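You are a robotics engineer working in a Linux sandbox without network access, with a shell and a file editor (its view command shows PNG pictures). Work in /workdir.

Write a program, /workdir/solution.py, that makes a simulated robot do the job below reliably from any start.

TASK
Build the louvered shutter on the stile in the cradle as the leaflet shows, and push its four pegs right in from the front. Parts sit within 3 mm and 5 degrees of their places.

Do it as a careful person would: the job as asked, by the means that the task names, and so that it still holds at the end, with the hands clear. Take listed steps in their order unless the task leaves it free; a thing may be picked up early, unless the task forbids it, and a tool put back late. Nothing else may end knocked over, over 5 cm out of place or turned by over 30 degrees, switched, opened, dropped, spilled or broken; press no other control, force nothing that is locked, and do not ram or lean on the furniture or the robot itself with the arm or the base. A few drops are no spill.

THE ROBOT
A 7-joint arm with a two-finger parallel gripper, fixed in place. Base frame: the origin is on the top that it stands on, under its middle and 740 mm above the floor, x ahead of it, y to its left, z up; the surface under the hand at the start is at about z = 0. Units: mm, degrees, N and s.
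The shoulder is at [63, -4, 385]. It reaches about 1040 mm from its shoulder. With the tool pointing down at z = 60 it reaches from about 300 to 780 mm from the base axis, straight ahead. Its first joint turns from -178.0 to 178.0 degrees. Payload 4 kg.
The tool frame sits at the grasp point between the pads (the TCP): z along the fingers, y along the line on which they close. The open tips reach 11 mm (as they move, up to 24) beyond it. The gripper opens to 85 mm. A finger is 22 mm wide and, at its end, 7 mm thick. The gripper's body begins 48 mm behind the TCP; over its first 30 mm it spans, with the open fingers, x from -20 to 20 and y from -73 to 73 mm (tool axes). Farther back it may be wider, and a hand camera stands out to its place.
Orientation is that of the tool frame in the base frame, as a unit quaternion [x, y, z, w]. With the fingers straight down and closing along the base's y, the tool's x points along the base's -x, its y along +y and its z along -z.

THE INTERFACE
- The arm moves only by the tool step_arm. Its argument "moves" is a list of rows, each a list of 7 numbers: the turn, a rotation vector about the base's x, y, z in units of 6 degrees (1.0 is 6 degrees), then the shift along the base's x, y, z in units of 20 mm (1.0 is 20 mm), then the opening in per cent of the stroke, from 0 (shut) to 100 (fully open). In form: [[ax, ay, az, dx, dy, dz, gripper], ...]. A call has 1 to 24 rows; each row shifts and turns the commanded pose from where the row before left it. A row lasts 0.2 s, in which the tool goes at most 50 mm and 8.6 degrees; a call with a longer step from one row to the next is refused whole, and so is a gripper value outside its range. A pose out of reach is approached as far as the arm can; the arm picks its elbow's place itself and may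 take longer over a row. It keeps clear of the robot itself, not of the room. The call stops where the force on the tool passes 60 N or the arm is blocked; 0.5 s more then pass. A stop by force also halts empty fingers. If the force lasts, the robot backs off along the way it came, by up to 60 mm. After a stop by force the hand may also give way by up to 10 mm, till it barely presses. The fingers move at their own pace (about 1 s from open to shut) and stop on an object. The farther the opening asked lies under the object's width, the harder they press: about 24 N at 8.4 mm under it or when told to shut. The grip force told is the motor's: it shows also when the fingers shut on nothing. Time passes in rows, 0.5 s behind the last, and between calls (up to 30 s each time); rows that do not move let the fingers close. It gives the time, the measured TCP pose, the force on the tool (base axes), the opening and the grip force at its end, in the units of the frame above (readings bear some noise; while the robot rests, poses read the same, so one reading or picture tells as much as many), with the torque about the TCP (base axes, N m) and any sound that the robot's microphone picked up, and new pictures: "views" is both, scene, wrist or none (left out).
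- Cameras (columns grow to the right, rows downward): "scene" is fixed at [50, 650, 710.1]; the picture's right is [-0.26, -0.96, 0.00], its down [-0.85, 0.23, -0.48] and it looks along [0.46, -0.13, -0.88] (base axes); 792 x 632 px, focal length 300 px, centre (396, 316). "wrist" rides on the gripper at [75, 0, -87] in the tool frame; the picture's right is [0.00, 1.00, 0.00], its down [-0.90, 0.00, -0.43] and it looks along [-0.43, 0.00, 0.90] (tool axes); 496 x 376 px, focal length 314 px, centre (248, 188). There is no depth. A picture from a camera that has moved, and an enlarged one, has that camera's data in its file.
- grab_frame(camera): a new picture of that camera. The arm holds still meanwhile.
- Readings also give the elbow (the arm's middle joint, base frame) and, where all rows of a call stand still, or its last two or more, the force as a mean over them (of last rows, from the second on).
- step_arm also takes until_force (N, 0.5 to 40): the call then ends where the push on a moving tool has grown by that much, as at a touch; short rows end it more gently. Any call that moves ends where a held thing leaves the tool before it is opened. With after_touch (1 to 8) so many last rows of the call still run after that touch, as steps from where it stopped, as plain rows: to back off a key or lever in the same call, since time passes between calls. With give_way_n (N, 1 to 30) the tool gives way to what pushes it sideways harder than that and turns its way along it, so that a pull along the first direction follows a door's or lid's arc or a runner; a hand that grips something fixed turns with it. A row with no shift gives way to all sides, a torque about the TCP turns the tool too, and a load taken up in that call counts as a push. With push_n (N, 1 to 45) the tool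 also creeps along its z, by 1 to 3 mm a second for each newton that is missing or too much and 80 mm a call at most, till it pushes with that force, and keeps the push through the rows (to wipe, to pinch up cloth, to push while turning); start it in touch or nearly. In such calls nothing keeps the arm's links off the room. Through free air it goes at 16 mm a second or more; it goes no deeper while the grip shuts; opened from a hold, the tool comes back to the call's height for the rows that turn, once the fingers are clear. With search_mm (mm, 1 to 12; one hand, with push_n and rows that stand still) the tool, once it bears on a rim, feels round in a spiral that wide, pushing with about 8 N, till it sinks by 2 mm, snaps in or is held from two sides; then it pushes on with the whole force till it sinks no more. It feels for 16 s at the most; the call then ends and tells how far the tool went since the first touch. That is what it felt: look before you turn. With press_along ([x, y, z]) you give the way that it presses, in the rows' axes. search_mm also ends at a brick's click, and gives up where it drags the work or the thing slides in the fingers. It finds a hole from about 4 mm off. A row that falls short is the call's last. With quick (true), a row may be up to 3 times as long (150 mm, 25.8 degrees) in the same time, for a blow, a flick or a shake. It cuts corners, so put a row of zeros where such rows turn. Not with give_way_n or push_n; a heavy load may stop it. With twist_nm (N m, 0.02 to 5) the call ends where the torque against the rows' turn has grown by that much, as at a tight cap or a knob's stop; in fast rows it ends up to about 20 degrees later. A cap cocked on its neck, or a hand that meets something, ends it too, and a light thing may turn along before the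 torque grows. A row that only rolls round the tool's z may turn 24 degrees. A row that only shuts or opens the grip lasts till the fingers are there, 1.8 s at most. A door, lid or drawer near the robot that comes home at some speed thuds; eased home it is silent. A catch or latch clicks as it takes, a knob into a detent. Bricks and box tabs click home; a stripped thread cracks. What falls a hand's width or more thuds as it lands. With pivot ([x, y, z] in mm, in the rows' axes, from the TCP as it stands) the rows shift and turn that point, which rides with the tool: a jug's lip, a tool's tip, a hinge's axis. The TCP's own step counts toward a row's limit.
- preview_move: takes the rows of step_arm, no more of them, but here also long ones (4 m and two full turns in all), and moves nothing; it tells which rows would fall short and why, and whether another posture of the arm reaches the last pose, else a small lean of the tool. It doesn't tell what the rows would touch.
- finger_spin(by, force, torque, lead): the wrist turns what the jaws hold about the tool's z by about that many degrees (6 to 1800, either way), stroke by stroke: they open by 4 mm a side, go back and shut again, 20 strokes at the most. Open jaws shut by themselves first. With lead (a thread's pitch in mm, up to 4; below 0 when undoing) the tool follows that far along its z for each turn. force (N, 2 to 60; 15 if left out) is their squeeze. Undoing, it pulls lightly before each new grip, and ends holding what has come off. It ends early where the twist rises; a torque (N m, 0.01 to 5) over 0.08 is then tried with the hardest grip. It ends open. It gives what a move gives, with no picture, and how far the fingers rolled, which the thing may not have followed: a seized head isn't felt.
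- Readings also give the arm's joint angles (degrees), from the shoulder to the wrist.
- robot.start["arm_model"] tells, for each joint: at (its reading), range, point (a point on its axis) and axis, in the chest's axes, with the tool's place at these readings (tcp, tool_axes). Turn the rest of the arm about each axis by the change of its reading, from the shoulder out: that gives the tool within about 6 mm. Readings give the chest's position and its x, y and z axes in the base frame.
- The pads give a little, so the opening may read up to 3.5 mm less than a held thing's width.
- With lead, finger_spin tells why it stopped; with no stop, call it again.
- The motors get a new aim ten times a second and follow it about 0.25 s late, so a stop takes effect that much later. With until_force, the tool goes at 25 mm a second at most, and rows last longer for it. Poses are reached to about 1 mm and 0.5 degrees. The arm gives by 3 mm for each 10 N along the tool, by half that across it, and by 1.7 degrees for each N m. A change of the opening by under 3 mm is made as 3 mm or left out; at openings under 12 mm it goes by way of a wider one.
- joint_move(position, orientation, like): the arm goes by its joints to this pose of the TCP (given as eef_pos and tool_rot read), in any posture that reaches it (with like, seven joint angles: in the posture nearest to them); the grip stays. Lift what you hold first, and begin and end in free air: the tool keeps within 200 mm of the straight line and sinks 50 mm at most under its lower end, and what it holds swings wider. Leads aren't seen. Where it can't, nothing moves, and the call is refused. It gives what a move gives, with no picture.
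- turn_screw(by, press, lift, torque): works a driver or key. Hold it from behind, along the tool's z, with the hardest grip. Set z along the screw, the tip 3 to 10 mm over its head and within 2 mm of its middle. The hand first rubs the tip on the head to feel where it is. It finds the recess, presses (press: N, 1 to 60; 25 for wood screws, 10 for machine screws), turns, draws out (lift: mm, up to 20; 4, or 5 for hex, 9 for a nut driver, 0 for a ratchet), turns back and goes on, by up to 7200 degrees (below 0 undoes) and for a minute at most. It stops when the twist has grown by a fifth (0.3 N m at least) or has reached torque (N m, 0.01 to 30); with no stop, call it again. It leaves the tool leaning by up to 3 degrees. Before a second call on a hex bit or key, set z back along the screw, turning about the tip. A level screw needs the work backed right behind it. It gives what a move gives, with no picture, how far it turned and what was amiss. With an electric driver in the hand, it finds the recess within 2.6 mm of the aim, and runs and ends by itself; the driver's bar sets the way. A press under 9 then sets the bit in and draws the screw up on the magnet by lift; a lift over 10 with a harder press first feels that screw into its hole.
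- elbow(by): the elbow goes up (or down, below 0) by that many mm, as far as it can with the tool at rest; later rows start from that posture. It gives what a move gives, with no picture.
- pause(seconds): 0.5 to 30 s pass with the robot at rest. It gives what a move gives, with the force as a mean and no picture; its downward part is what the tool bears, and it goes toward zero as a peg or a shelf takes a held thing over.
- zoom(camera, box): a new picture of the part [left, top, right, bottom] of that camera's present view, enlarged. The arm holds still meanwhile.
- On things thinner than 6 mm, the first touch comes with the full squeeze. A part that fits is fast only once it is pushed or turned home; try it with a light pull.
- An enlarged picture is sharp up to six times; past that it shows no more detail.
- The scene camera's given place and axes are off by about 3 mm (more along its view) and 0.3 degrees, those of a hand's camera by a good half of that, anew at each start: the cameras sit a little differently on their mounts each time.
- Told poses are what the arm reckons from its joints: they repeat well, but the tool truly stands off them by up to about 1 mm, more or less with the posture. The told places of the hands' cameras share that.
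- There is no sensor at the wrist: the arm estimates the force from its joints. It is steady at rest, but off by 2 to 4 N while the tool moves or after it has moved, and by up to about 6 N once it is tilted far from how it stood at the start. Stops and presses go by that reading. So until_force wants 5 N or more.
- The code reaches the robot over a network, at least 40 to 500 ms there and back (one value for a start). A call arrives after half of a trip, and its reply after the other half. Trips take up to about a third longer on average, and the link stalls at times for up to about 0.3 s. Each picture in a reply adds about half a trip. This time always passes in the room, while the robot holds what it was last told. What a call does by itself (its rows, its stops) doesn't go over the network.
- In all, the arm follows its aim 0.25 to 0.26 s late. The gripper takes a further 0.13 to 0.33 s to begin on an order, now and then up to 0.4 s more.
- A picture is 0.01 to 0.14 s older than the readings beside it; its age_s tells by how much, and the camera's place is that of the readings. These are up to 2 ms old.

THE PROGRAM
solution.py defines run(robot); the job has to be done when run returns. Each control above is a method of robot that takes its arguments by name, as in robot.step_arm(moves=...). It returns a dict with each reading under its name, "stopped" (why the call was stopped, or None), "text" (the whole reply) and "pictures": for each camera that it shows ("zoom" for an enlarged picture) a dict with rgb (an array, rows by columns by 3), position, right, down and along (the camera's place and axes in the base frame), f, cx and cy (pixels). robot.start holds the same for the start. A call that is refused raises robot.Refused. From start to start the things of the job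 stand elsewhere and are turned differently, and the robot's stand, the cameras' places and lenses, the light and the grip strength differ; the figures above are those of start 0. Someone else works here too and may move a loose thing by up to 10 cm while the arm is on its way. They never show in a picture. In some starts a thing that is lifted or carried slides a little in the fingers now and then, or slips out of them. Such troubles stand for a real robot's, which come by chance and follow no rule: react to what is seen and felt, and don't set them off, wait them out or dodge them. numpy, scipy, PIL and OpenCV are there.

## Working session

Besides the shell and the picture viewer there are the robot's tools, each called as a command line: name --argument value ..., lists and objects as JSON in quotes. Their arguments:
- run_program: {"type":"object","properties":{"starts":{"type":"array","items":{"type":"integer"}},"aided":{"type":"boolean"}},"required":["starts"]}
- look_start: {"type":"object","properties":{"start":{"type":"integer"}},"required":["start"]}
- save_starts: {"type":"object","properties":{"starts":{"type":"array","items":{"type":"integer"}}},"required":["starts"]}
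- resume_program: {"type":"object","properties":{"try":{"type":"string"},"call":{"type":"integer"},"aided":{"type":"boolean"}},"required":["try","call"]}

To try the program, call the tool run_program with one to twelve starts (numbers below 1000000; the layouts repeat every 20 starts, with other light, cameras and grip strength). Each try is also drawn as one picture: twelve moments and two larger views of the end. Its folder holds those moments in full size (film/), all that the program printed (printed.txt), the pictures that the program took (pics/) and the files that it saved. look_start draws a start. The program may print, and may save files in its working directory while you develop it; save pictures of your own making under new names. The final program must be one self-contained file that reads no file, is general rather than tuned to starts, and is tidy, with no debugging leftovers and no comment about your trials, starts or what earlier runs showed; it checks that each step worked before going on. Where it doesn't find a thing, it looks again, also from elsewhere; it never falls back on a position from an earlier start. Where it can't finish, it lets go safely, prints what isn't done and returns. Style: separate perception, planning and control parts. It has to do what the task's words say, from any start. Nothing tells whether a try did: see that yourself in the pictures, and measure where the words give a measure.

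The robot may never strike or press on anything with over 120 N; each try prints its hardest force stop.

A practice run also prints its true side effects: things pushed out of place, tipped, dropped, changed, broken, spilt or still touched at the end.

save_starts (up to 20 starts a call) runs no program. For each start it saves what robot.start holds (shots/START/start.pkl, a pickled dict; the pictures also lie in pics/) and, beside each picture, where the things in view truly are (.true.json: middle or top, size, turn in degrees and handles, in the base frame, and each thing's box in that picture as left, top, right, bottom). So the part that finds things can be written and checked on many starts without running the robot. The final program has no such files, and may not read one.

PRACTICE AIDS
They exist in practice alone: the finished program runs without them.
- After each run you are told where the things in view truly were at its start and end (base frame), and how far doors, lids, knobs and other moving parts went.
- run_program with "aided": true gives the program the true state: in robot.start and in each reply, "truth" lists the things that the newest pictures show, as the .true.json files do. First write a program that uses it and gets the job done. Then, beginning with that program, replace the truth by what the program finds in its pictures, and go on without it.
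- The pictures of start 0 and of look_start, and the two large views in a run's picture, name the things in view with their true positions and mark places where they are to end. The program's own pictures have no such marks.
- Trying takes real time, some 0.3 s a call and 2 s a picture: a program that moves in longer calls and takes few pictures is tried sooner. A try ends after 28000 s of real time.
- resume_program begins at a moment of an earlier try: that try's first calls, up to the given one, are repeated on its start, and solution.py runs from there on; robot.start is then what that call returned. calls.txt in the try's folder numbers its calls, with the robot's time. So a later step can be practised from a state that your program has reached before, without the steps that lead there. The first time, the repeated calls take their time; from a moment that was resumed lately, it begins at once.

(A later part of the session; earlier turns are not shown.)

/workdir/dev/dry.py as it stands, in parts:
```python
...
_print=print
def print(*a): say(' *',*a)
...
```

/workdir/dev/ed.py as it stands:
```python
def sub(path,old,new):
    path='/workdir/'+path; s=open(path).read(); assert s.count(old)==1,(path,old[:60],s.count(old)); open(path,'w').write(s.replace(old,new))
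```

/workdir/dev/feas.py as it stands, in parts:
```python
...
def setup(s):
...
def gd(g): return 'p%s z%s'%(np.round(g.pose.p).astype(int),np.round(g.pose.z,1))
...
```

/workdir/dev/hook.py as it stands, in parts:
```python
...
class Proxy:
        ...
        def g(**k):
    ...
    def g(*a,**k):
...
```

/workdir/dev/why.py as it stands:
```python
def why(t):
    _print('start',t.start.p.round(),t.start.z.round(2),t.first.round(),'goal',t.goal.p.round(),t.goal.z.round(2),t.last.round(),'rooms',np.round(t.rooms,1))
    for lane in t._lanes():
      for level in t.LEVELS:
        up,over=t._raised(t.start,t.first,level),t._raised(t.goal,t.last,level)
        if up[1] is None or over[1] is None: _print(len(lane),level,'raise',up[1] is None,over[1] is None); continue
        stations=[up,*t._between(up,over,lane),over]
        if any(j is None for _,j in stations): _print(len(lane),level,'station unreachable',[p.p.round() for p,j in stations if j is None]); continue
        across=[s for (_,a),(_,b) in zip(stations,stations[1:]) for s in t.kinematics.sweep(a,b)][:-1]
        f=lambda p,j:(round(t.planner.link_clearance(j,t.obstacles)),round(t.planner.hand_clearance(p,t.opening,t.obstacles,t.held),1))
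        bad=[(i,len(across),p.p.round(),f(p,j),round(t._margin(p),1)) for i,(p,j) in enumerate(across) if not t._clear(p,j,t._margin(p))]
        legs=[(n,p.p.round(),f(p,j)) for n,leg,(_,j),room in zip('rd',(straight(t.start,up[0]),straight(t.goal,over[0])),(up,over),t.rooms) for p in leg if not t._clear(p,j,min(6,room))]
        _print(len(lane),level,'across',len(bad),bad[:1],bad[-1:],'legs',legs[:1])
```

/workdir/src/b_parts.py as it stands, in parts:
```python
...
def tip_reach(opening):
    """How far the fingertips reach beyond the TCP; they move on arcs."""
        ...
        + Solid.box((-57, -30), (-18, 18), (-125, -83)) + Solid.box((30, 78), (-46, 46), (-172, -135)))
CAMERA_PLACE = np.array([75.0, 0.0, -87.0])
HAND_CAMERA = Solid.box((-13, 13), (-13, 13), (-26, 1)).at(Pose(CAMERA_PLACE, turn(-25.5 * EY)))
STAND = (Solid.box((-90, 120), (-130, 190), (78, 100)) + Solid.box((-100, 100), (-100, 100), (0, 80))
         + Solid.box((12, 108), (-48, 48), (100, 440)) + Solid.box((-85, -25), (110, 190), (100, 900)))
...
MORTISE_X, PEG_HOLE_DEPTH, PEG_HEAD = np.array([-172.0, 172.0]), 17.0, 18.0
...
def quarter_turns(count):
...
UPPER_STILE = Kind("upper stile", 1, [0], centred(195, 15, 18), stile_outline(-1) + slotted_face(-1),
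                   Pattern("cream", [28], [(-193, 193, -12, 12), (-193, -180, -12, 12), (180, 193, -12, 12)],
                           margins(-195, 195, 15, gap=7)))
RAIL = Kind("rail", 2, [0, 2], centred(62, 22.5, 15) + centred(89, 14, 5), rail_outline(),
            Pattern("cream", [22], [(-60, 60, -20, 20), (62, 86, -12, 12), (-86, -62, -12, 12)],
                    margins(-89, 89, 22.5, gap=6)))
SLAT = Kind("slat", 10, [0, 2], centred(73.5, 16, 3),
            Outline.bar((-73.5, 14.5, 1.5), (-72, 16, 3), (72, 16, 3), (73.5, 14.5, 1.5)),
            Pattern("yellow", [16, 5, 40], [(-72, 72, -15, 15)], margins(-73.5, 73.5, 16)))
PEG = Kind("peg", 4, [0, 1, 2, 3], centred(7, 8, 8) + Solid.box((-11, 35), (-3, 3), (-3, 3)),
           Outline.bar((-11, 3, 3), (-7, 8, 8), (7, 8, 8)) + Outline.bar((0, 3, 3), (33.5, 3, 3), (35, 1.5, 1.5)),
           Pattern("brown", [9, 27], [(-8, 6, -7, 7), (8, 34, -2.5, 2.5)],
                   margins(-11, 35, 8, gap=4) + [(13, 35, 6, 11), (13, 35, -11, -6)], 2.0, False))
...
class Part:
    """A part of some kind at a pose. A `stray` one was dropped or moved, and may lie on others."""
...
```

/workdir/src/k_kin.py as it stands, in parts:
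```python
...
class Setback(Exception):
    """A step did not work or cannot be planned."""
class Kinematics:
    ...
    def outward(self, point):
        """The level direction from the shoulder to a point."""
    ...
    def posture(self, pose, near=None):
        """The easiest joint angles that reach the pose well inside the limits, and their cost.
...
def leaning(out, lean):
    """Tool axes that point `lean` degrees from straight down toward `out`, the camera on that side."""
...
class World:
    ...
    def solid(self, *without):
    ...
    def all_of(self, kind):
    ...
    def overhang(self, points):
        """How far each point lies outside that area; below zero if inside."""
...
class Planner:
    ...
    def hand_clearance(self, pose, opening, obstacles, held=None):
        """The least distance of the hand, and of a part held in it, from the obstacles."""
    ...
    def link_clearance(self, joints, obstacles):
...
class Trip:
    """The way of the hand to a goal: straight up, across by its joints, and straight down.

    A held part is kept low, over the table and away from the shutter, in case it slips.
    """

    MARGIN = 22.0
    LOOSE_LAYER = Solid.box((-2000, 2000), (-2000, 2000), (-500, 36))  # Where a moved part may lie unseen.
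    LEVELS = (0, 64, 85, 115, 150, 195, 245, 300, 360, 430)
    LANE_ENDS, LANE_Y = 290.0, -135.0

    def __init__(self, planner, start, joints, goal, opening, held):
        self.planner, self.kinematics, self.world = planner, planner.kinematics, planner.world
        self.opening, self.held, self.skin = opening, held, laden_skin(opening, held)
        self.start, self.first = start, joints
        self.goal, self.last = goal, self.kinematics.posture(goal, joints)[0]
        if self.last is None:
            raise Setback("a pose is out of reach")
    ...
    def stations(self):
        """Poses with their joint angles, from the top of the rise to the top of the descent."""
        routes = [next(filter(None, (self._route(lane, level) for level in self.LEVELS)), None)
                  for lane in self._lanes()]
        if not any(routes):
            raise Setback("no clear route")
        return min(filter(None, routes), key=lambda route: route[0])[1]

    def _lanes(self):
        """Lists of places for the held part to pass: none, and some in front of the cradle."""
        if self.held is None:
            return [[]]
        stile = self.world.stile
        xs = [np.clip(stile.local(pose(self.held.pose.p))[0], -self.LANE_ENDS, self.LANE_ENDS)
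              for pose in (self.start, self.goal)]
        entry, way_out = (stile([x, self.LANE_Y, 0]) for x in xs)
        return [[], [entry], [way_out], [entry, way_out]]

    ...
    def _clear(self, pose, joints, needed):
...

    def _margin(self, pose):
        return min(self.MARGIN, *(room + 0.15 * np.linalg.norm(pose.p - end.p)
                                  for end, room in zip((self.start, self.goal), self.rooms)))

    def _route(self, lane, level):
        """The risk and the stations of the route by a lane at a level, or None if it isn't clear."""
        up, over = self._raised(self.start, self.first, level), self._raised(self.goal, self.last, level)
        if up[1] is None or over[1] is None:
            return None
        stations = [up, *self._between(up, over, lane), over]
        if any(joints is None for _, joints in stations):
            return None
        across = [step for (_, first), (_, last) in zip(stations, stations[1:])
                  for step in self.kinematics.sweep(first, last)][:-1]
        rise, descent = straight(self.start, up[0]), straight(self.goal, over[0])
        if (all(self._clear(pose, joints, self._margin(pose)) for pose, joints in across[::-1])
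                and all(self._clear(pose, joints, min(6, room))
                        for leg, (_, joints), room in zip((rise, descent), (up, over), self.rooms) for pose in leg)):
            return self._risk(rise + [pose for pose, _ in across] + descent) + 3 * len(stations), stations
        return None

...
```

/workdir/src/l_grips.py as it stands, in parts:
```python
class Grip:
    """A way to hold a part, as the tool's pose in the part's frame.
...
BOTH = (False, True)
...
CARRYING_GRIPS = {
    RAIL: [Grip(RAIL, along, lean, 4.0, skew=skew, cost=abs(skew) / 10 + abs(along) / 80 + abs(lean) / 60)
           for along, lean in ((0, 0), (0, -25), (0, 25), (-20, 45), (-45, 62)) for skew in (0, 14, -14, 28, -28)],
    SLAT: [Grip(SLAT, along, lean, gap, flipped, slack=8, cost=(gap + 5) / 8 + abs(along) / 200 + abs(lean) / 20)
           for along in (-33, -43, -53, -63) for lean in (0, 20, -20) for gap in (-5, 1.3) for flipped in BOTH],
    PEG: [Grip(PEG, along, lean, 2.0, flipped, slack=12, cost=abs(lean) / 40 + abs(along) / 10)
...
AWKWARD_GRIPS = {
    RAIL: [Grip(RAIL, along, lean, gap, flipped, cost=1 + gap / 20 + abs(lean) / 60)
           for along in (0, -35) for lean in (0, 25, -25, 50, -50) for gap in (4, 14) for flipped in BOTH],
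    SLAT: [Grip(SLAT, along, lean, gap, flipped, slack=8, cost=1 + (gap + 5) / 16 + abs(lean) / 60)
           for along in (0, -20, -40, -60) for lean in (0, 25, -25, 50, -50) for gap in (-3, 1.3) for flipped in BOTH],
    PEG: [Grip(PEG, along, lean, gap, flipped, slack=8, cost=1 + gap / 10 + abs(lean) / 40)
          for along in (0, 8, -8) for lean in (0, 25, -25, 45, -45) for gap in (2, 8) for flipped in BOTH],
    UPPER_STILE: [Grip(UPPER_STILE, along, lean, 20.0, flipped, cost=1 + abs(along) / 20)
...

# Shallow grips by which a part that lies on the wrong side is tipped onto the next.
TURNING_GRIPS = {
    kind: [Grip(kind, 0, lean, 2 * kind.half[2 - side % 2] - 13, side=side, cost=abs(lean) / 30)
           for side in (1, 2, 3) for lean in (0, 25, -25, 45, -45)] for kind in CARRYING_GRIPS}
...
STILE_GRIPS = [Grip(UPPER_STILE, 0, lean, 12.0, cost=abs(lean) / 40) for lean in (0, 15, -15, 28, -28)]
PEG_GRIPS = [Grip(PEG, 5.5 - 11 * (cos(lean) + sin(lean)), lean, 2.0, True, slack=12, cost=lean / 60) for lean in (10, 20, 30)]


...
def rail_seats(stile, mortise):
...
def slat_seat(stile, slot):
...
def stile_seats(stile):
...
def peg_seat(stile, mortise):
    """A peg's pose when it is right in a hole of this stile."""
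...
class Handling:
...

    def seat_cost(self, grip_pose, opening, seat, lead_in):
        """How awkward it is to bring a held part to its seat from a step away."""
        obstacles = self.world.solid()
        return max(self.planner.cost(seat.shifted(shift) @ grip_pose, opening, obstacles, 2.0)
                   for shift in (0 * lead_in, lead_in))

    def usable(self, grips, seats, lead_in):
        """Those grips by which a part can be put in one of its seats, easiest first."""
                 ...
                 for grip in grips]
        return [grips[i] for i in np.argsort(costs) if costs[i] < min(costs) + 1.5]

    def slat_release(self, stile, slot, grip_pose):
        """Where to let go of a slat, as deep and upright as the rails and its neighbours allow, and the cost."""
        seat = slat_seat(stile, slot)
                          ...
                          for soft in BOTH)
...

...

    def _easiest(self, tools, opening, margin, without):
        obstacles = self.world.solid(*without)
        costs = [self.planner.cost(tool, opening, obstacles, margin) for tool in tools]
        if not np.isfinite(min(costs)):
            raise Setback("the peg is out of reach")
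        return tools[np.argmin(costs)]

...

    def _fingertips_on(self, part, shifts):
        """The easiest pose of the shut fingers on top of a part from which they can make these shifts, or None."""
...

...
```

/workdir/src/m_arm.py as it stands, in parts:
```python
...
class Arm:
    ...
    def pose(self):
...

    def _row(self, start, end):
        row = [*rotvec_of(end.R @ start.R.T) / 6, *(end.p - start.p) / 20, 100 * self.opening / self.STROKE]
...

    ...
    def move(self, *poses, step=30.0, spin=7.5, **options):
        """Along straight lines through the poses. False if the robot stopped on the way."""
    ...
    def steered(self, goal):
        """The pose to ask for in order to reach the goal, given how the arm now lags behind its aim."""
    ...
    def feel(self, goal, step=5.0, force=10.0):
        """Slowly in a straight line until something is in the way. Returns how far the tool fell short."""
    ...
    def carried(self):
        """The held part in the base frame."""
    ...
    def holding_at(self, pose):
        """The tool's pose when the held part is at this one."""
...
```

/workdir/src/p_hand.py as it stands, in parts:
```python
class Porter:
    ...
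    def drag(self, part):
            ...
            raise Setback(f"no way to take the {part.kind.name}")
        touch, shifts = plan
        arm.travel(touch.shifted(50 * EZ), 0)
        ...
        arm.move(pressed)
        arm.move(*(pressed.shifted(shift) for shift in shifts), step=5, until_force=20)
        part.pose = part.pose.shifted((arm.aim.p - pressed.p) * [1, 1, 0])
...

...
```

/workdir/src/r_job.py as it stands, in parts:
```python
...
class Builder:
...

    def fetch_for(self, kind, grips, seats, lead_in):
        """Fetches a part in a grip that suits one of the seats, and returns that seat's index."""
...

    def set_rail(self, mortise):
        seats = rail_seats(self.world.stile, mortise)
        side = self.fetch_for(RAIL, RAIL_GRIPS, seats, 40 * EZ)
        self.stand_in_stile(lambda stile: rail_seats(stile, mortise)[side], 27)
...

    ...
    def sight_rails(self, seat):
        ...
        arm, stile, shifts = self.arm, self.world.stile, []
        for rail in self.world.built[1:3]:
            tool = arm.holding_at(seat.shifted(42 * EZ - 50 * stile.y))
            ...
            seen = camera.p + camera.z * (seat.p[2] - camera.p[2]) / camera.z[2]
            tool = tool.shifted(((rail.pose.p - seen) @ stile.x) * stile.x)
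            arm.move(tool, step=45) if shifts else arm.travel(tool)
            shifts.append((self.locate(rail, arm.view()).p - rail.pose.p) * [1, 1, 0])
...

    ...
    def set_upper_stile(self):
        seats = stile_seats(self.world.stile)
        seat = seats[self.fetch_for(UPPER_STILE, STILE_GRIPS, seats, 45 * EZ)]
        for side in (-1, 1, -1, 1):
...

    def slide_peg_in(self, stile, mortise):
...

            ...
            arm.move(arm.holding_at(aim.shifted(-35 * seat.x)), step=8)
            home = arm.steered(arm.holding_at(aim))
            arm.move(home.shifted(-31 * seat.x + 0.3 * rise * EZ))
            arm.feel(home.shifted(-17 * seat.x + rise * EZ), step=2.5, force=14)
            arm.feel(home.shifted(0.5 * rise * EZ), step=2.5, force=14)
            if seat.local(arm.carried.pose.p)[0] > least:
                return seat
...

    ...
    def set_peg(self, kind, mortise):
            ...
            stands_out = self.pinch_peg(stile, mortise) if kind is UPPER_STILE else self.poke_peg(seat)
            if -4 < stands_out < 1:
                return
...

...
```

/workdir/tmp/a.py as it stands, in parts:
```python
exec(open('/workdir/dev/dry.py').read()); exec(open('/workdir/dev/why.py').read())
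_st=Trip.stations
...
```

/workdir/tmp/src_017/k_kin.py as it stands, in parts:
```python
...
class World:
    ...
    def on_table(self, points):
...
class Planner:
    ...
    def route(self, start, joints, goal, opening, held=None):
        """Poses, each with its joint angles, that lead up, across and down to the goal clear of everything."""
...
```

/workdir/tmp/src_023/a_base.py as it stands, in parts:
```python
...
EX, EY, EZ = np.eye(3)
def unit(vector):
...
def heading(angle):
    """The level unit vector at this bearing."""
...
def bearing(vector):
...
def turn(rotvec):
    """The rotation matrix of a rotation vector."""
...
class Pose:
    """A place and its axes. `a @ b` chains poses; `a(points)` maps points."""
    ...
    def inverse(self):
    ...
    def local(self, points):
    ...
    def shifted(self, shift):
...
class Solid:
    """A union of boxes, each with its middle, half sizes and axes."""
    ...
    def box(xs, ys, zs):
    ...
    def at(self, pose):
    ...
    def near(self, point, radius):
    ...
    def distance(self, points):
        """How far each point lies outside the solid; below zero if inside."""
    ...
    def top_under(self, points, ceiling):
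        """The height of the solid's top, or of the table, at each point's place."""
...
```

View /workdir/tmp/m.png

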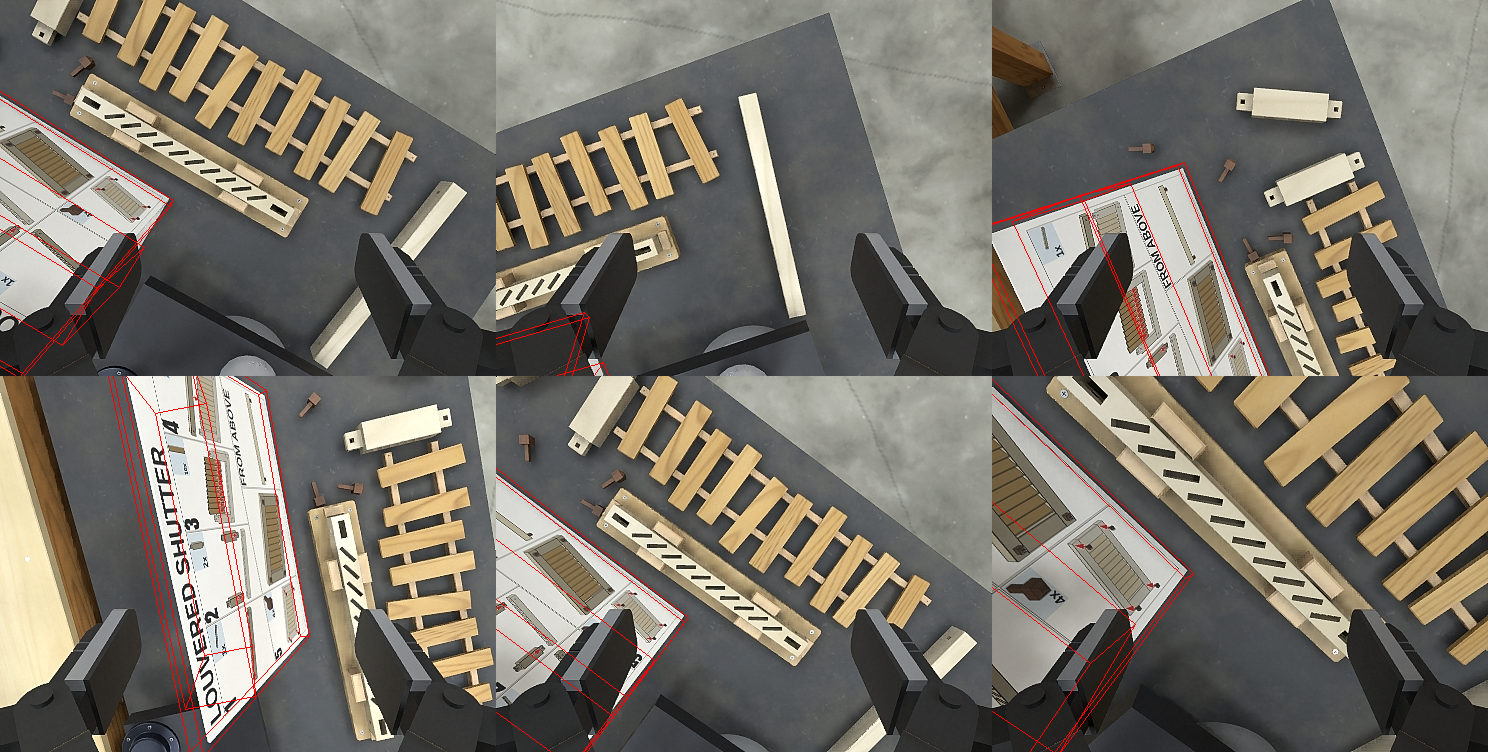

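```bash
cd /workdir && python3 - <<'E'
exec(open('dev/ed.py').read())
s=open('src/l_grips.py').read()
i=s.index('    def _fingertips_on')
s=s[:i]+'''    def _touches(self, part, obstacles):
        """Poses in which the shut fingertips can press on top of a part, with their costs, easiest first."""
        tips = np.array([[x, y, tip_reach(0)] for x in (-11, 11) for y in (-7, 7)])
        across, choices = np.cross(EZ, unit(part.pose.x * [1, 1, 0])), []
        for aside in (0, 0.5, -0.5):
            spot = part.pose.p + aside * part.kind.half[1] * across
            spot[2] = part.solid.top_under(spot[None], 300.0)[0]
            for yaw, lean, roll in itertools.product(range(-75, 76, 25), (0, 15, 28, 45, 62), (0, 90, -90)):
                axes = leaning(turn(yaw * EZ) @ self.kinematics.outward(spot), lean) @ turn(roll * EZ)
                heights = tips @ axes[2]
                tool = Pose(spot - axes @ tips[heights < heights.min() + 1].mean(axis=0), axes)
                if spot[2] > 1 and (lean < 30 or not roll) and (lean or not roll):
                    cost = max(self.planner.cost(tool.shifted(lift * EZ), 0, obstacles, 1.5) for lift in (0, 50))
                    choices.append((cost + lean / 40 + abs(roll) / 200 + 2 * abs(aside), tool))
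        return sorted((choice for choice in choices if np.isfinite(choice[0])), key=lambda choice: choice[0])

    def _free_ways(self, part, obstacles):
        """Pairs of shifts, across and along the cradle, that slide a part into nothing; shortest first."""
        stile, length = self.world.stile, part.kind.length
        footprint = np.unique(part.pose(part.kind.skin).round() * [1, 1, 0], axis=0) + 3 * EZ

        @functools.lru_cache(maxsize=None)
        def overlap(x, y):
            shift = stile.R @ [x, y, 0]
            return np.sum(obstacles.near(part.pose.p + shift, length).distance(footprint + shift) < 0)

        alongs, acrosses = np.array([0, 30, 60, 100, 150, 220, 300]), np.array([0, 5, 10, 16, 24, 34, 50, 80, 120])
        ends = itertools.product(np.union1d(alongs, -alongs), np.union1d(acrosses, -acrosses))
        for x, y in sorted(ends, key=lambda end: np.abs(end).sum())[1:]:
            if overlap(x, y) == 0 and self.world.overhang(footprint + stile.R @ [x, y, 0]).max() < 25:
                for corner in dict.fromkeys(((0, y), (x, 0))):
                    legs = [np.linspace(start, end, 2 + np.abs(np.subtract(end, start)).sum() // 10, dtype=int)
                            for start, end in (((0, 0), corner), (corner, (x, y)))]
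                    if all(overlap(*step) <= overlap(0, 0) + 2 for step in np.vstack(legs)):
                        yield stile.R @ [*corner, 0], stile.R @ [x, y, 0]

    def drag(self, part):
        """A pose of the fingertips on a part, and two shifts that take it to where it can be gripped, or None."""
        kind, obstacles = part.kind, self.world.solid(part)
        level = on_table(kind, Pose(part.pose.p, turn(bearing(part.pose.x) * EZ)) @ quarter_turns(-part.side))
        grips = TURNING_GRIPS[kind] if part.side else PLAIN_GRIPS[kind]
        touches, least, plan = self._touches(part, obstacles)[:40], np.inf, None
        for corner, end in self._free_ways(part, obstacles) if touches else ():
            effort = np.linalg.norm(end) / 150
            if effort + 1 > least:
                break
            picks = self.picks([Part(kind, level.shifted(end))], grips, [part])
            shifts = (corner / 2, corner, (corner + end) / 2, end, end + 50 * EZ)
            for _, tool in touches if picks and picks[0].cost + effort < least else ():
                if all(np.isfinite(self.planner.cost(tool.shifted(shift), 0, obstacles, 1.5)) for shift in shifts):
                    least, plan = picks[0].cost + effort, (tool, (corner, end))
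                    break
        return plan
'''
open('src/l_grips.py','w').write(s)
sub('src/l_grips.py','''           for along in (0, -20, -40, -60) for lean in (0, 25, -25, 50, -50) for gap in (-3, 1.3) for flipped in BOTH],
''','''           for along in (0, -20, -40, -60) for lean in (0, 25, -25, 50, -50) for gap in (-3, 1.3) for flipped in BOTH]
    + [Grip(SLAT, along, 0, 1.8, slack=3.6, cost=2) for along in range(-60, 1, 15)],
''')
sub('src/l_grips.py','''# Shallow grips by which''','''# The few of all these that tell whether a place on the table is a good one.
PLAIN_GRIPS = {RAIL: CARRYING_GRIPS[RAIL][:15:5], UPPER_STILE: CARRYING_GRIPS[UPPER_STILE][::3],
               SLAT: CARRYING_GRIPS[SLAT][26:36:4] + AWKWARD_GRIPS[SLAT][-5::2],
               PEG: CARRYING_GRIPS[PEG][:6:2] + CARRYING_GRIPS[PEG][40:46:2]}

# Shallow grips by which''')
sub('src/k_kin.py','''    MARGIN = 22.0
''','''    MARGINS = (22.0, 12.0)
''')
sub('src/k_kin.py','LANE_ENDS, LANE_Y = 290.0, -135.0','LANE_ENDS, LANE_YS = 290.0, (-135.0, -175.0)')
sub('src/k_kin.py','''        routes = [next(filter(None, (self._route(lane, level) for level in self.LEVELS)), None)
                  for lane in self._lanes()]
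        if not any(routes):
            raise Setback("no clear route")
        return min(filter(None, routes), key=lambda route: route[0])[1]

    def _lanes(self):''','''        for margin, lane_y in itertools.product(self.MARGINS, self.LANE_YS):
            routes = [next(filter(None, (self._route(lane, level, margin) for level in self.LEVELS)), None)
                      for lane in self._lanes(lane_y)]
            if any(routes):
                return min(filter(None, routes), key=lambda route: route[0])[1]
        raise Setback("no clear route")

    def _lanes(self, lane_y):''')
sub('src/k_kin.py','stile([x, self.LANE_Y, 0])','stile([x, lane_y, 0])')
sub('src/k_kin.py','''    def _margin(self, pose):
        return min(self.MARGIN, *(room + 0.15 * np.linalg.norm(pose.p - end.p)
                                  for end, room in zip((self.start, self.goal), self.rooms)))

    def _route(self, lane, level):''','''    def _room(self, pose):
        """The clearance that can be asked for at a pose, given what there is at the ends of the trip."""
        return min(room + 0.15 * np.linalg.norm(pose.p - end.p)
                   for end, room in zip((self.start, self.goal), self.rooms))

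    def _route(self, lane, level, margin):''')
sub('src/k_kin.py','self._clear(pose, joints, self._margin(pose))','self._clear(pose, joints, min(margin, self._room(pose)))')
sub('src/r_job.py','if -4 < stands_out < 1:','if -4 < stands_out < 1.8:')
s=open('dev/why.py').read().replace('t._lanes()','t._lanes(-135.)').replace('t._margin(p)','min(12,t._room(p))'); open('dev/why.py','w').write(s)
E
python3 -c "
exec(open('dev/env.py').read())
for k,G in PLAIN_GRIPS.items(): print(k.name,[(g.pose.p.round(),g.pose.z.round(1),g.cost) for g in G])" | sed 's/array//g'
export OMP_NUM_THREADS=1; (python3 dev/dry.py 0 0 16 > tmp/d1.txt 2>&1 & python3 dev/dry.py 0 0 7 12 > tmp/d2.txt 2>&1; wait); cat tmp/d1.txt tmp/d2.txt | cut -c1-170
```

```text
rail [(([ 0.,  0., 11.]), ([ 0.,  0., -1.]), 0.0), (([ 5.,  0., 14.]), ([-0.4,  0. , -0.9]), 0.4166666666666667), (([-5.,  0., 14.]), ([ 0.4,  0. , -0.9]), 0.4166666666666667)]
upper stile [(([ 0.,  0., 14.]), ([ 0.,  0., -1.]), 0.0), (([-6.,  0., 16.]), ([ 0.5,  0. , -0.9]), 0.0), (([ 6.,  0., 16.]), ([-0.5,  0. , -0.9]), 0.0), (([-9.,  0., 15.]), ([ 0.7,  0. , -0.7]), 0.0)]
slat [(([-53.,   0.,  22.]), ([ 0.,  0., -1.]), 1.0525), (([-57.,   0.,  24.]), ([ 0.3,  0. , -0.9]), 2.0525), (([-49.,   0.,  24.]), ([-0.3,  0. , -0.9]), 2.0525), (([-60.,   0.,  22.]), ([ 0.,  0., -1.]), 2), (([-30.,   0.,  22.]), ([ 0.,  0., -1.]), 2), (([ 0.,  0., 22.]), ([ 0.,  0., -1.]), 2)]
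peg [(([ 0.,  0., 18.]), ([ 0.,  0., -1.]), 0.0), (([-3.,  0., 20.]), ([ 0.3,  0. , -1. ]), 0.375), (([ 3.,  0., 20.]), ([-0.3,  0. , -1. ]), 0.375), (([12.,  0., 16.]), ([ 0.,  0., -1.]), 0.8), (([12., -3., 18.]), ([ 0. ,  0.3, -1. ]), 1.175), (([12.,  3., 18.]), ([-0. , -0.3, -1. ]), 1.175)]
LAYOUT 16 FAILED peg 4 43s 500
 = rail 2
  drag rail [-100.    5.    0.] 1s
  take rail p[ 0  0 11] z[ 0.  0. -1.] c0.9
 = peg 4
 * peg 4: no way to take the peg
LAYOUT 7 OK 34s 427
LAYOUT 12 FAILED peg 2 36s 380
 = rail 2
  drag rail [-100.  120.    0.] 0s
  take rail p[ 5  0 14] z[-0.4  0.  -0.9] c1.8
 = upper stile
  ! unreachable row [365. 524. 258.] [ 64.  65.   0.  30.  13. 110.  28.]
 = peg 1
  ! jump [ 78.  37.   0. 120. 129.  10.  37.] [ 78.  32.   0. 119.  89.   8.  78.]
 = peg 2
Traceback (most recent call last):
  File "/workdir/dev/dry.py", line 103, in job
    try: ok=B.attempt(name,step)
            ~~~~~~~~~^^^^^^^^^^^
  File "/workdir/src/r_job.py", line 221, in attempt
    step()
    ~~~~^^
  File "/workdir/src/r_job.py", line 191, in set_peg
    self.fetch_for(PEG, PEG_GRIPS, [seat.shifted(-3 * seat.x)], -50 * seat.x)
    ~~~~~~~~~~~~~~^^^^^^^^^^^^^^^^^^^^^^^^^^^^^^^^^^^^^^^^^^^^^^^^^^^^^^^^^^^
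  File "/workdir/src/r_job.py", line 64, in fetch_for
    self.porter.fetch(kind, self.handling.usable(grips, seats, lead_in))
    ~~~~~~~~~~~~~~~~~^^^^^^^^^^^^^^^^^^^^^^^^^^^^^^^^^^^^^^^^^^^^^^^^^^^
  File "/workdir/src/p_hand.py", line 16, in fetch
    laid = self.rearrange(parts, grips)
  File "/workdir/src/p_hand.py", line 31, in rearrange
    plan = self.handling.transfer(parts, grips)
  File "/workdir/src/l_grips.py", line 243, in transfer
    plan = self.best_rest(part, [pick for pick in picks if pick.part is part][:6], grips)
  File "/workdir/src/l_grips.py", line 229, in best_rest
    onward = [min((self.pick(part, rest, grip, obstacles) for grip in grips), key=lambda pick: pick.cost)
              ~~~^^^^^^^^^^^^^^^^^^^^^^^^^^^^^^^^^^^^^^^^^^^^^^^^^^^^^^^^^^^^^^^^^^^^^^^^^^^^^^^^^^^^^^^^
ValueError: min() iterable argument is empty
```

```bash
cd /workdir && cat > tmp/b.py <<'E'
exec(open('/workdir/dev/dry.py').read())
w,pl,h=setup(16); K=pl.kinematics; p=w.all_of(PEG)[0]; w.loose=[p]; ob=w.solid(p); st=w.stile
T=h._touches(p,ob); _print(len(T),[(round(c,1),t.z.round(2)) for c,t in T[:5]])
_print(len(list(h._free_ways(p,ob))), h.drag(p))
w,pl,h=setup(12); K=pl.kinematics; st=w.stile
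w.loose=w.all_of(PEG); w.built+=[Part(RAIL,rail_seats(st,m)[0]) for m in (0,1)]+[Part(SLAT,slat_seat(st,i)) for i in range(10)]+[Part(UPPER_STILE,stile_seats(st)[0])]
seat=peg_seat(w.built[0],1); ob=w.solid(); _print([st.local(p.pose.p).round() for p in w.loose],st.local(seat.p))
for g in PEG_GRIPS:
    for sh in (3,53):
        t=seat.shifted(-sh*seat.x)@g.pose; q,c=K.posture(t); _print(gd(g),sh,q,c,pl.hand_clearance(t,g.opening,ob),q is not None and pl.link_clearance(q,ob))
E
python3 tmp/b.py | head -70
```

```text
5 [(np.float64(2.1), array([-0.42,  0.21, -0.88])), (np.float64(2.8), array([-0.23,  0.11, -0.97])), (np.float64(2.9), array([-0.42,  0.21, -0.88])), (np.float64(4.4), array([-0.42,  0.21, -0.88])), (np.float64(5.2), array([-0.42,  0.21, -0.88]))]
125 None
[array([158.,  95., -28.]), array([295.,  50., -28.]), array([409., 112., -28.]), array([230., -40., -28.])] [172. -22.   1.]
p[-10   0  20] z[ 0.2  0.  -1. ] 3 [ 57.28  66.3    0.    61.38  -9.89  58.17 -51.52] 0.2090672824502921 -11.982959569033438 -3.5508054688202506
p[-10   0  20] z[ 0.2  0.  -1. ] 53 [ 53.65  70.11   0.    51.8   -8.92  64.34 -49.24] 0.19620795056384252 24.801663269314794 46.44919453118018
p[-13   0  21] z[ 0.3  0.  -0.9] 3 [ 53.25  71.84   0.    50.32 -16.83  70.94 -45.78] 0.23938724959523938 -1.977405992974239 26.124398621479514
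p[-13   0  21] z[ 0.3  0.  -0.9] 53 [ 49.96  77.26   0.    36.98 -15.43  79.36 -45.18] 0.24188656555377797 25.34081549841871 76.12439862147929
p[-16   0  21] z[ 0.5  0.  -0.9] 3 [ 49.84  79.72   0.    35.54 -22.5   85.57 -43.8 ] 0.3011712479179223 4.790468283963865 53.62331234362094
p[-16   0  21] z[ 0.5  0.  -0.9] 53 None inf 26.308550444110928 False
```

```bash
cd /workdir && python3 - <<'E'
exec(open('dev/ed.py').read())
s=open('src/l_grips.py').read()
i=s.index('    def _free_ways')
s=s[:i]+'''    def _free_shifts(self, part, obstacles):
        """Level shifts that slide a part into nothing, shortest first."""
        footprint = np.unique(part.pose(part.kind.skin).round() * [1, 1, 0], axis=0) + 3 * EZ
        nearby, shifts = obstacles.near(part.pose.p, 550), []
        touching = np.sum(nearby.distance(footprint) < 0)
        for way in (self.world.stile.R @ heading(angle) for angle in range(0, 360, 15)):
            for length in (5, 10, 16, 24, 34, 46, 60, 80, 100, 125, 150, 180, 210, 240, 270, 300):
                overlap = np.sum(nearby.distance(footprint + length * way) < 0)
                if overlap > touching + 2 or self.world.overhang(footprint + length * way).max() > 30:
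                    break
                shifts += [] if overlap else [length * way]
        return sorted(shifts, key=np.linalg.norm)

    def drag(self, part):
        """A pose of the fingertips on a part, and a shift that takes it to where it can be gripped, or None."""
        kind, obstacles = part.kind, self.world.solid(part)
        level = on_table(kind, Pose(part.pose.p, turn(bearing(part.pose.x) * EZ)) @ quarter_turns(-part.side))
        grips = TURNING_GRIPS[kind] if part.side else PLAIN_GRIPS[kind]
        touches, least, plan = self._touches(part, obstacles)[:40], np.inf, None
        for shift in self._free_shifts(part, obstacles) if touches else ():
            effort = np.linalg.norm(shift) / 150
            if effort + 1 > least:
                break
            picks = self.picks([Part(kind, level.shifted(shift))], grips, [part])
            path = [*np.linspace(shift, 0 * shift, 5)[:-1], shift + 50 * EZ]
            for _, tool in touches if picks and picks[0].cost + effort < least else ():
                if all(np.isfinite(self.planner.cost(tool.shifted(step), 0, obstacles, 1.5)) for step in path):
                    least, plan = picks[0].cost + effort, (tool, shift)
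                    break
        return plan
'''
open('src/l_grips.py','w').write(s)
sub('src/p_hand.py','touch, shifts = plan','touch, shift = plan')
sub('src/p_hand.py','arm.move(*(pressed.shifted(shift) for shift in shifts), step=5, until_force=20)','arm.move(pressed.shifted(shift), step=5, until_force=20)')
sub('src/l_grips.py','range(-75, 76, 25)','range(-75, 76, 15)')
sub('src/l_grips.py','slack=12, cost=lean / 60) for lean in (10, 20, 30)]','slack=12, cost=lean / 60)\n             for lean in (10, 20, 25, 30)]')
sub('src/l_grips.py','''    def _easiest(''','''    def peg_release(self, seat, grip_pose):
        """How far short of its seat a peg has to be let go, so that the hand keeps off the shutter."""
        shorts, obstacles = (0, 3, 6, 9, 12), self.world.solid()
        rooms = [self.planner.hand_clearance(seat.shifted(-short * seat.x) @ grip_pose, 21, obstacles) for short in shorts]
        return next((short for short, room in zip(shorts, rooms) if room > 1), shorts[-1])

    def _easiest(''')
sub('src/r_job.py','''            home = arm.steered(arm.holding_at(aim))
''','''            home = arm.steered(arm.holding_at(aim))
            short = self.handling.peg_release(seat, arm.held.pose.inverse())
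''')
sub('src/r_job.py','''            arm.feel(home.shifted(0.5 * rise * EZ), step=2.5, force=14)
            if seat.local(arm.carried.pose.p)[0] > least:''','''            arm.feel(home.shifted(-short * seat.x + 0.5 * rise * EZ), step=2.5, force=14)
            if seat.local(arm.carried.pose.p)[0] > min(least, -short - 2):''')
sub('src/r_job.py','[seat.shifted(-3 * seat.x)], -50 * seat.x)','[seat.shifted(-9 * seat.x)], -44 * seat.x)')
sub('src/r_job.py','''            tool = tool.shifted(((rail.pose.p - seen) @ stile.x) * stile.x)
''','''            way = ((rail.pose.p - seen) @ stile.x) * stile.x
            tools = [tool.shifted(way - less * unit(way)) for less in (0, 20, 40, 60)]
            tool = next((tool for tool in tools if arm.reaches(tool)), tools[-1])
''')
sub('src/m_arm.py','''    def _row(''','''    def reaches(self, pose):
        return self.planner.kinematics.posture(pose)[0] is not None

    def _row(''')
sub('src/l_grips.py','''        return [grips[i] for i in np.argsort(costs) if costs[i] < min(costs) + 1.5]''','''        if not np.isfinite(min(costs)):
            raise Setback("its place is out of reach")
        return [grips[i] for i in np.argsort(costs) if costs[i] < min(costs) + 1.5]''')
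E
export OMP_NUM_THREADS=1; (python3 dev/dry.py 0 0 16 > tmp/d1.txt 2>&1 & python3 dev/dry.py 0 0 12 > tmp/d2.txt 2>&1; wait); cat tmp/d1.txt tmp/d2.txt | cut -c1-170
```

```text
LAYOUT 16 OK 44s 450
 = rail 2
  drag rail [-97.  26.   0.] 1s
  take rail p[-1  0 13] z[ 0.6  0.  -0.8] c2.2
 = peg 4
  drag peg [ -63. -108.   -0.] 1s
  take peg p[-10   0  20] z[ 0.2  0.  -1. ] c1.4
LAYOUT 12 OK 51s 481
 = rail 2
  drag rail [-106.  106.    0.] 1s
  take rail p[-1  0 13] z[ 0.6  0.  -0.8] c2.0
 = upper stile
  ! unreachable row [365. 507. 258.] [ 64.  62.   0.  37.  13. 106.  27.]
 = peg 1
  ! jump [ 78.  37.   0. 120. 129.  10.  37.] [ 78.  32.   0. 119.  89.   8.  78.]
 = peg 4
  drag peg [33. -9. -0.] 2s
  take peg p[ 0  0 18] z[ 0.  0. -1.] c0.7
```

```bash
cd /workdir && python3 - <<'E'
exec(open('dev/ed.py').read())
sub('src/b_parts.py','''CAMERA_PLACE = np.array([75.0, 0.0, -87.0])
HAND_CAMERA = Solid.box((-13, 13), (-13, 13), (-26, 1)).at(Pose(CAMERA_PLACE, turn(-25.5 * EY)))
''','''LENS = Pose([75.0, 0.0, -87.0], turn(-25.5 * EY))
HAND_CAMERA = Solid.box((-13, 13), (-13, 13), (-26, 1)).at(LENS)
''')
s=open('src/k_kin.py').read().replace('CAMERA_PLACE','LENS.p'); open('src/k_kin.py','w').write(s)
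sub('src/m_arm.py','''    def reaches(self, pose):
        return self.planner.kinematics.posture(pose)[0] is not None

''','')
s=open('src/l_grips.py').read()
i,j=s.index('    def seat_cost'),s.index('    def slat_release')
s=s[:i]+'''    def seat_cost(self, tool, opening, stops):
        """How awkward the tool's pose at a seat is, or the worst of its `stops(tool)` on the way there."""
        obstacles = self.world.solid()
        return max(self.planner.cost(pose, opening, obstacles, 2.0) for pose in (tool, *stops(tool)))

    def usable(self, grips, seats, stops):
        """Those grips by which a part can be put in one of its seats, easiest first."""
        costs = [grip.cost + min(self.seat_cost(seat @ grip.pose, grip.opening, stops) for seat in seats)
                 for grip in grips]
        if not np.isfinite(min(costs)):
            raise Setback("its place is out of reach")
        return [grips[i] for i in np.argsort(costs) if costs[i] < min(costs) + 1.5]

    def rail_sightings(self, tool):
        """Where the tool goes, from its pose at the upper stile's seat, for a look at each rail's top."""
        stile, sightings = self.world.stile, []
        tool = tool.shifted(42 * EZ - 50 * stile.y)
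        lens = tool @ LENS
        seen = lens.p + lens.z * (stile_seats(stile)[0].p[2] - lens.p[2]) / lens.z[2]
        for x in MORTISE_X:
            way = (x - stile.local(seen)[0]) * stile.x
            tools = [tool.shifted(way - less * unit(way)) for less in (0, 20, 40, 60)]
            costs = [self.kinematics.posture(pose)[1] + 0.2 * index for index, pose in enumerate(tools)]
            sightings.append(tools[np.argmin(costs)])
        return sightings

'''+s[j:]
open('src/l_grips.py','w').write(s)
s=open('src/r_job.py').read()
i,j=s.index('        for rail in self.world.built[1:3]:'),s.index('            arm.move(tool, step=45) if shifts')
s=s[:i]+'        for rail, tool in zip(self.world.built[1:3], self.handling.rail_sightings(arm.holding_at(seat))):\n'+s[j:]
open('src/r_job.py','w').write(s)
sub('src/r_job.py','''    def fetch_for(self, kind, grips, seats, lead_in):''','''    def fetch_for(self, kind, grips, seats, stops):''')
sub('src/r_job.py','''seats, lead_in))
        grip_pose = self.arm.held.pose.inverse()
        return np.argmin([self.handling.seat_cost(grip_pose, kind.width + 6, seat, lead_in) for seat in seats])''','''seats, stops))
        return np.argmin([self.handling.seat_cost(self.arm.holding_at(seat), kind.width + 6, stops) for seat in seats])''')
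sub('src/r_job.py','seats, 40 * EZ)','seats, lambda tool: [tool.shifted(40 * EZ)])')
sub('src/r_job.py','seats, 45 * EZ)','seats, self.handling.rail_sightings)')
sub('src/r_job.py','[seat.shifted(-9 * seat.x)], -44 * seat.x)','[seat.shifted(-9 * seat.x)], lambda tool: [tool.shifted(-44 * seat.x)])')
E
export OMP_NUM_THREADS=1; (timeout 570 python3 dev/dry.py 0.15 1 12 0 1 2 3 4 > tmp/d1.txt 2>&1 & timeout 570 python3 dev/dry.py 0.15 1 5 6 7 8 9 10 > tmp/d2.txt 2>&1; wait); cat tmp/d1.txt tmp/d2.txt | grep -v "slipped out" | grep -v "^ =" | cut -c1-150
```

```text
LAYOUT 12 OK 47s 508
  drop rail side 0 at [ 78. -60.  14.] x [-0.82 -0.52 -0.25] z0.96 r577
  take rail p[-44   0  11] z[ 0.8  0.  -0.6] c0.9
  drag rail [-106.  106.    0.] 1s
  take rail p[-1  0 13] z[ 0.6  0.  -0.8] c2.0
  drop slat side 0 at [-310. -161.  -25.] x [ 0.78 -0.61  0.09] z0.99 r479
  take slat p[-63   0  22] z[ 0.  0. -1.] c2.6
  ! jump [100.  29.  30. 117. 138. -11.  25.] [ 97.  34.  27. 119.  95.  -7.  67.]
  ! jump [ 78.  37.   0. 120. 129.  10.  37.] [ 78.  32.   0. 119.  89.   8.  78.]
  drag peg [33. -9. -0.] 1s
  take peg p[ 0  0 18] z[ 0.  0. -1.] c0.7
LAYOUT 0 OK 46s 527
  drop slat side 0 at [-347. -113.    3.] x [ 0.85  0.53 -0.  ] z1.00 r400
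  take slat p[-63   0  16] z[ 0.  0. -1.] c1.0
  drop upper stile side 0 at [-151.  -64.   -2.] x [ 0.89 -0.45 -0.03] z1.00 r332
  take upper stile p[ 6  0 20] z[-0.5  0.  -0.9] c1.2
  drop upper stile side 0 at [-145. -176.   -6.] x [ 0.95 -0.32 -0.  ] z1.00 r444
  take upper stile p[ 3  0 20] z[-0.3  0.  -1. ] c0.7
  drop peg side 0 at [295. -88. -28.] x [-0.39  0.92  0.  ] z1.00 r615
  take peg p[ 6  0 18] z[ 0.  0. -1.] c1.2
  drop peg side 0 at [299. -27. -28.] x [ 0.62 -0.78 -0.  ] z1.00 r585
  take peg p[-10   0  20] z[ 0.2  0.  -1. ] c1.4
  drop peg side 0 at [305. -74. -28.] x [ 0.99 -0.17 -0.  ] z1.00 r616
  take peg p[-10   0  20] z[ 0.2  0.  -1. ] c1.3
LAYOUT 1 OK 34s 456
  drop slat side 0 at [-23. -94. -23.] x [-0.94  0.31 -0.13] z0.99 r388
  take slat p[-47   0  18] z[ 0.3  0.  -0.9] c1.7
  drop slat side 0 at [-434. -140.   -5.] x [ 0.76 -0.56 -0.33] z0.94 r395
  take slat p[-33   0  16] z[ 0.  0. -1.] c1.0
LAYOUT 2 OK 31s 470
  drop slat side 0 at [-411.  -72.    3.] x [1.   0.01 0.  ] z1.00 r416
  take slat p[-64   0  10] z[ 0.9  0.  -0.4] c1.0
  drop slat side 0 at [ -42. -220.  -24.] x [0.13 0.99 0.12] z0.99 r578
  take slat p[-63   0  16] z[ 0.  0. -1.] c0.5
  drop slat side 0 at [ -82. -237.  -25.] x [-0.44 -0.9  -0.09] z1.00 r581
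  take slat p[-33   0  22] z[ 0.  0. -1.] c1.3
  drop slat side 0 at [-399.  -96.    3.] x [0.97 0.23 0.  ] z1.00 r434
  take slat p[-64   0  10] z[ 0.9  0.  -0.4] c0.9
  drop slat side 0 at [-376.  -34.   -8.] x [ 0.87  0.39 -0.32] z0.95 r368
  take slat p[-80   0  10] z[ 0.9  0.  -0.4] c3.0
LAYOUT 3 OK 57s 687
  take rail p[-27  -2  12] z[ 0.7  0.2 -0.7] c3.7
  drop slat side 0 at [-230. -127.  -13.] x [ 0.41  0.91 -0.09] z1.00 r450
  take slat p[-63   0  16] z[ 0.  0. -1.] c1.2
  drop slat side 0 at [-137. -165.  -21.] x [-0.26 -0.97 -0.  ] z1.00 r511
  take slat p[-63   0  16] z[ 0.  0. -1.] c0.5
  drop slat side 0 at [-400. -164.   -7.] x [ 0.92  0.22 -0.34] z0.94 r488
  take slat p[-33   0  16] z[ 0.  0. -1.] c1.1
  drop slat side 0 at [-341. -167.  -33.] x [-0.98 -0.22 -0.  ] z1.00 r484
  take slat p[-43   0  22] z[ 0.  0. -1.] c2.1
  drop slat side 0 at [-200. -156.  -21.] x [ 0.94  0.35 -0.  ] z1.00 r484
  take slat p[-33   0  22] z[ 0.  0. -1.] c2.2
  drop slat side 0 at [-401. -191.   -8.] x [ 0.64 -0.71 -0.29] z0.95 r515
  take slat p[-33   0  16] z[ 0.  0. -1.] c0.6
  drop slat side 0 at [-170. -127.  -23.] x [0.83 0.54 0.11] z0.98 r464
  take slat p[-43   0  22] z[ 0.  0. -1.] c1.6
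  drop slat side 0 at [-405. -119.   -3.] x [ 0.88 -0.32 -0.36] z0.93 r445
  take slat p[-80   0  10] z[ 0.9  0.  -0.4] c2.8
  drop upper stile side 0 at [-412.  -54.  -18.] x [ 0.02 -1.   -0.  ] z1.00 r383
  take upper stile p[ 3  0 20] z[-0.3  0.  -1. ] c0.6
  drop upper stile side 0 at [-185.  -74.  -18.] x [1.   0.02 0.  ] z1.00 r409
  take upper stile p[-10   0  26] z[ 0.8  0.  -0.6] c1.6
  drop upper stile side 0 at [-197.  -83.   -3.] x [0.96 0.27 0.02] z1.00 r415
  take upper stile p[ 3  0 20] z[-0.3  0.  -1. ] c0.8
  drop peg side 0 at [268. -10. -28.] x [-0.75  0.66  0.  ] z1.00 r664
  take peg p[-13   0  21] z[ 0.3  0.  -0.9] c1.5
LAYOUT 4 OK 53s 574
  drop slat side 0 at [-321. -137.  -21.] x [ 0.21  0.98 -0.  ] z1.00 r455
  take slat p[-33   0  16] z[ 0.  0. -1.] c1.5
  drop slat side 0 at [-303. -161.  -22.] x [0.99 0.02 0.14] z0.99 r478
  take slat p[-53   0  22] z[ 0.  0. -1.] c1.8
  drop slat side 0 at [   2. -185.  -15.] x [-0.  1.  0.] z1.00 r565
  take slat p[-33   0  22] z[ 0.  0. -1.] c1.8
  drop slat side 0 at [-424. -117.    3.] x [ 0.98 -0.2  -0.  ] z1.00 r462
  take slat p[-64   0  10] z[ 0.9  0.  -0.4] c0.8
  drop upper stile side 0 at [-444.    3.  -18.] x [ 0.41 -0.91 -0.  ] z1.00 r362
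  take upper stile p[ 6  0 20] z[-0.5  0.  -0.9] c1.0
  drop peg side 0 at [ 340. -113.  -28.] x [-0.09 -1.   -0.  ] z1.00 r737
  take peg p[-13   0  21] z[ 0.3  0.  -0.9] c1.3
LAYOUT 5 OK 45s 456
  drop rail side 0 at [299. -76. -11.] x [ 0.66  0.75 -0.11] z0.99 r629
  take rail p[-18   0  12] z[ 0.7  0.  -0.7] c1.0
LAYOUT 6 OK 51s 585
  drop rail side 0 at [ 351. -167.  -17.] x [ 0.86 -0.51 -0.05] z1.00 r779
  take rail p[-44   0  11] z[ 0.8  0.  -0.6] c1.8
  drop slat side 0 at [-438.   14.    3.] x [0.99 0.1  0.  ] z1.00 r350
  take slat p[-80   0  10] z[ 0.9  0.  -0.4] c3.0
  drop slat side 0 at [-253. -148.  -17.] x [0.91 0.42 0.06] z1.00 r464
  take slat p[-33   0  22] z[ 0.  0. -1.] c1.7
  drop slat side 0 at [-177. -152.  -21.] x [0.02 1.   0.  ] z1.00 r475
  drag slat [-127.  127.   -0.] 2s
  take slat p[-37   0  24] z[ 0.3  0.  -0.9] c2.8
  drop slat side 0 at [-391.  -12.  -33.] x [0.28 0.96 0.  ] z1.00 r353
  take slat p[-29   0  24] z[-0.3  0.  -0.9] c2.8
  drop slat side 0 at [-162. -165.  -21.] x [0.4  0.91 0.  ] z1.00 r491
  take slat p[-63   0  16] z[ 0.  0. -1.] c0.8
  drop slat side 0 at [-147. -176.  -24.] x [ 0.98 -0.19  0.06] z0.97 r504
  take slat p[-67   0  18] z[ 0.3  0.  -0.9] c2.2
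  drop peg side 0 at [294. -81. -28.] x [ 0.35 -0.94  0.  ] z1.00 r682
  take peg p[-13   0  21] z[ 0.3  0.  -0.9] c1.6
LAYOUT 7 OK 44s 589
  drop slat side 0 at [-394. -120.  -33.] x [-0.39 -0.92 -0.  ] z1.00 r339
  take slat p[-37   0  24] z[ 0.3  0.  -0.9] c2.8
  drop slat side 0 at [-428.  -35.    1.] x [-0.45  0.84  0.32] z0.88 r295
  take slat p[-47   0  18] z[ 0.3  0.  -0.9] c2.2
  drop slat side 0 at [-389.  -70.  -13.] x [ 0.95 -0.16 -0.26] z0.96 r295
  take slat p[-37   0  18] z[ 0.3  0.  -0.9] c3.3
  drop slat side 0 at [-460.  -37.    3.] x [-0.59  0.81 -0.  ] z1.00 r321
  take slat p[-64   0  10] z[ 0.9  0.  -0.4] c1.5
  drop slat side 0 at [-411. -122.  -13.] x [ 0.88 -0.4  -0.26] z0.96 r350
  take slat p[-33   0  16] z[ 0.  0. -1.] c1.8
  drop slat side 0 at [-453. -106.    0.] x [ 0.7   0.66 -0.26] z0.85 r364
  take slat p[-67   0  18] z[ 0.3  0.  -0.9] c2.4
  drop peg side 0 at [528. -45. -28.] x [-0.4  -0.92 -0.  ] z1.00 r767
  take peg p[12 -3 18] z[ 0.   0.3 -1. ] c1.7
LAYOUT 8 OK 53s 657
  drop slat side 0 at [-279. -201.  -19.] x [0.28 0.95 0.13] z0.96 r515
  take slat p[-33   0  22] z[ 0.  0. -1.] c1.4
  drop slat side 0 at [ -89. -244.  -33.] x [ 0.92  0.38 -0.  ] z1.00 r583
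  take slat p[-33   0  22] z[ 0.  0. -1.] c1.9
  drop slat side 0 at [-246. -108.  -18.] x [ 0.95  0.3  -0.12] z0.99 r422
  take slat p[-67   0  24] z[ 0.3  0.  -0.9] c2.6
  drop slat side 0 at [-397.  -62.    3.] x [ 0.87  0.33 -0.36] z0.89 r400
  take slat p[-64   0  10] z[ 0.9  0.  -0.4] c0.6
  drop slat side 0 at [-365.  -90.   -3.] x [ 0.97 -0.15 -0.17] z0.98 r418
  take slat p[-33   0  16] z[ 0.  0. -1.] c1.8
  drop slat side 0 at [ -35. -224.  -24.] x [ 0.27 -0.96 -0.11] z0.99 r582
  take slat p[-63   0  16] z[ 0.  0. -1.] c0.6
  drop slat side 0 at [-245. -186.  -17.] x [ 0.92 -0.38 -0.12] z0.98 r500
  take slat p[-33   0  22] z[ 0.  0. -1.] c1.4
  drop slat side 0 at [-288. -114.  -14.] x [-0.    0.99 -0.11] z0.99 r429
  take slat p[-63   0  16] z[ 0.  0. -1.] c1.7
  drop slat side 0 at [-352.  -94.   -5.] x [ 0.99 -0.06 -0.15] z0.99 r418
  take slat p[-37   0  18] z[ 0.3  0.  -0.9] c1.9
  drop slat side 0 at [-329. -121.   -8.] x [ 0.9   0.41 -0.15] z0.99 r440
  take slat p[-33   0  16] z[ 0.  0. -1.] c1.6
LAYOUT 9 OK 43s 455
  take slat p[-64   0  10] z[ 0.9  0.  -0.4] c3.5
  drop slat side 0 at [ 221. -170.  -21.] x [ 0.23 -0.97 -0.  ] z1.00 r682
  take slat p[-53   0  16] z[ 0.  0. -1.] c0.5
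  drop slat side 0 at [-348. -135.  -24.] x [0.38 0.92 0.12] z0.99 r456
  take slat p[-63   0  16] z[ 0.  0. -1.] c1.0
  drop peg side 0 at [335.  31. -28.] x [ 0.95  0.32 -0.  ] z1.00 r659
  take peg p[-10   0  20] z[ 0.2  0.  -1. ] c1.1
LAYOUT 10 OK 40s 474
  drop slat side 0 at [-445.  -26.    3.] x [0.66 0.75 0.  ] z1.00 r345
  take slat p[-64   0  10] z[ 0.9  0.  -0.4] c3.3
  drop slat side 0 at [-320. -129.  -23.] x [0.74 0.67 0.11] z0.99 r399
  take slat p[-33   0  22] z[ 0.  0. -1.] c1.4
  drop slat side 0 at [-134. -153.  -21.] x [0.4  0.92 0.  ] z1.00 r437
  take slat p[-63   0  22] z[ 0.  0. -1.] c2.4
```

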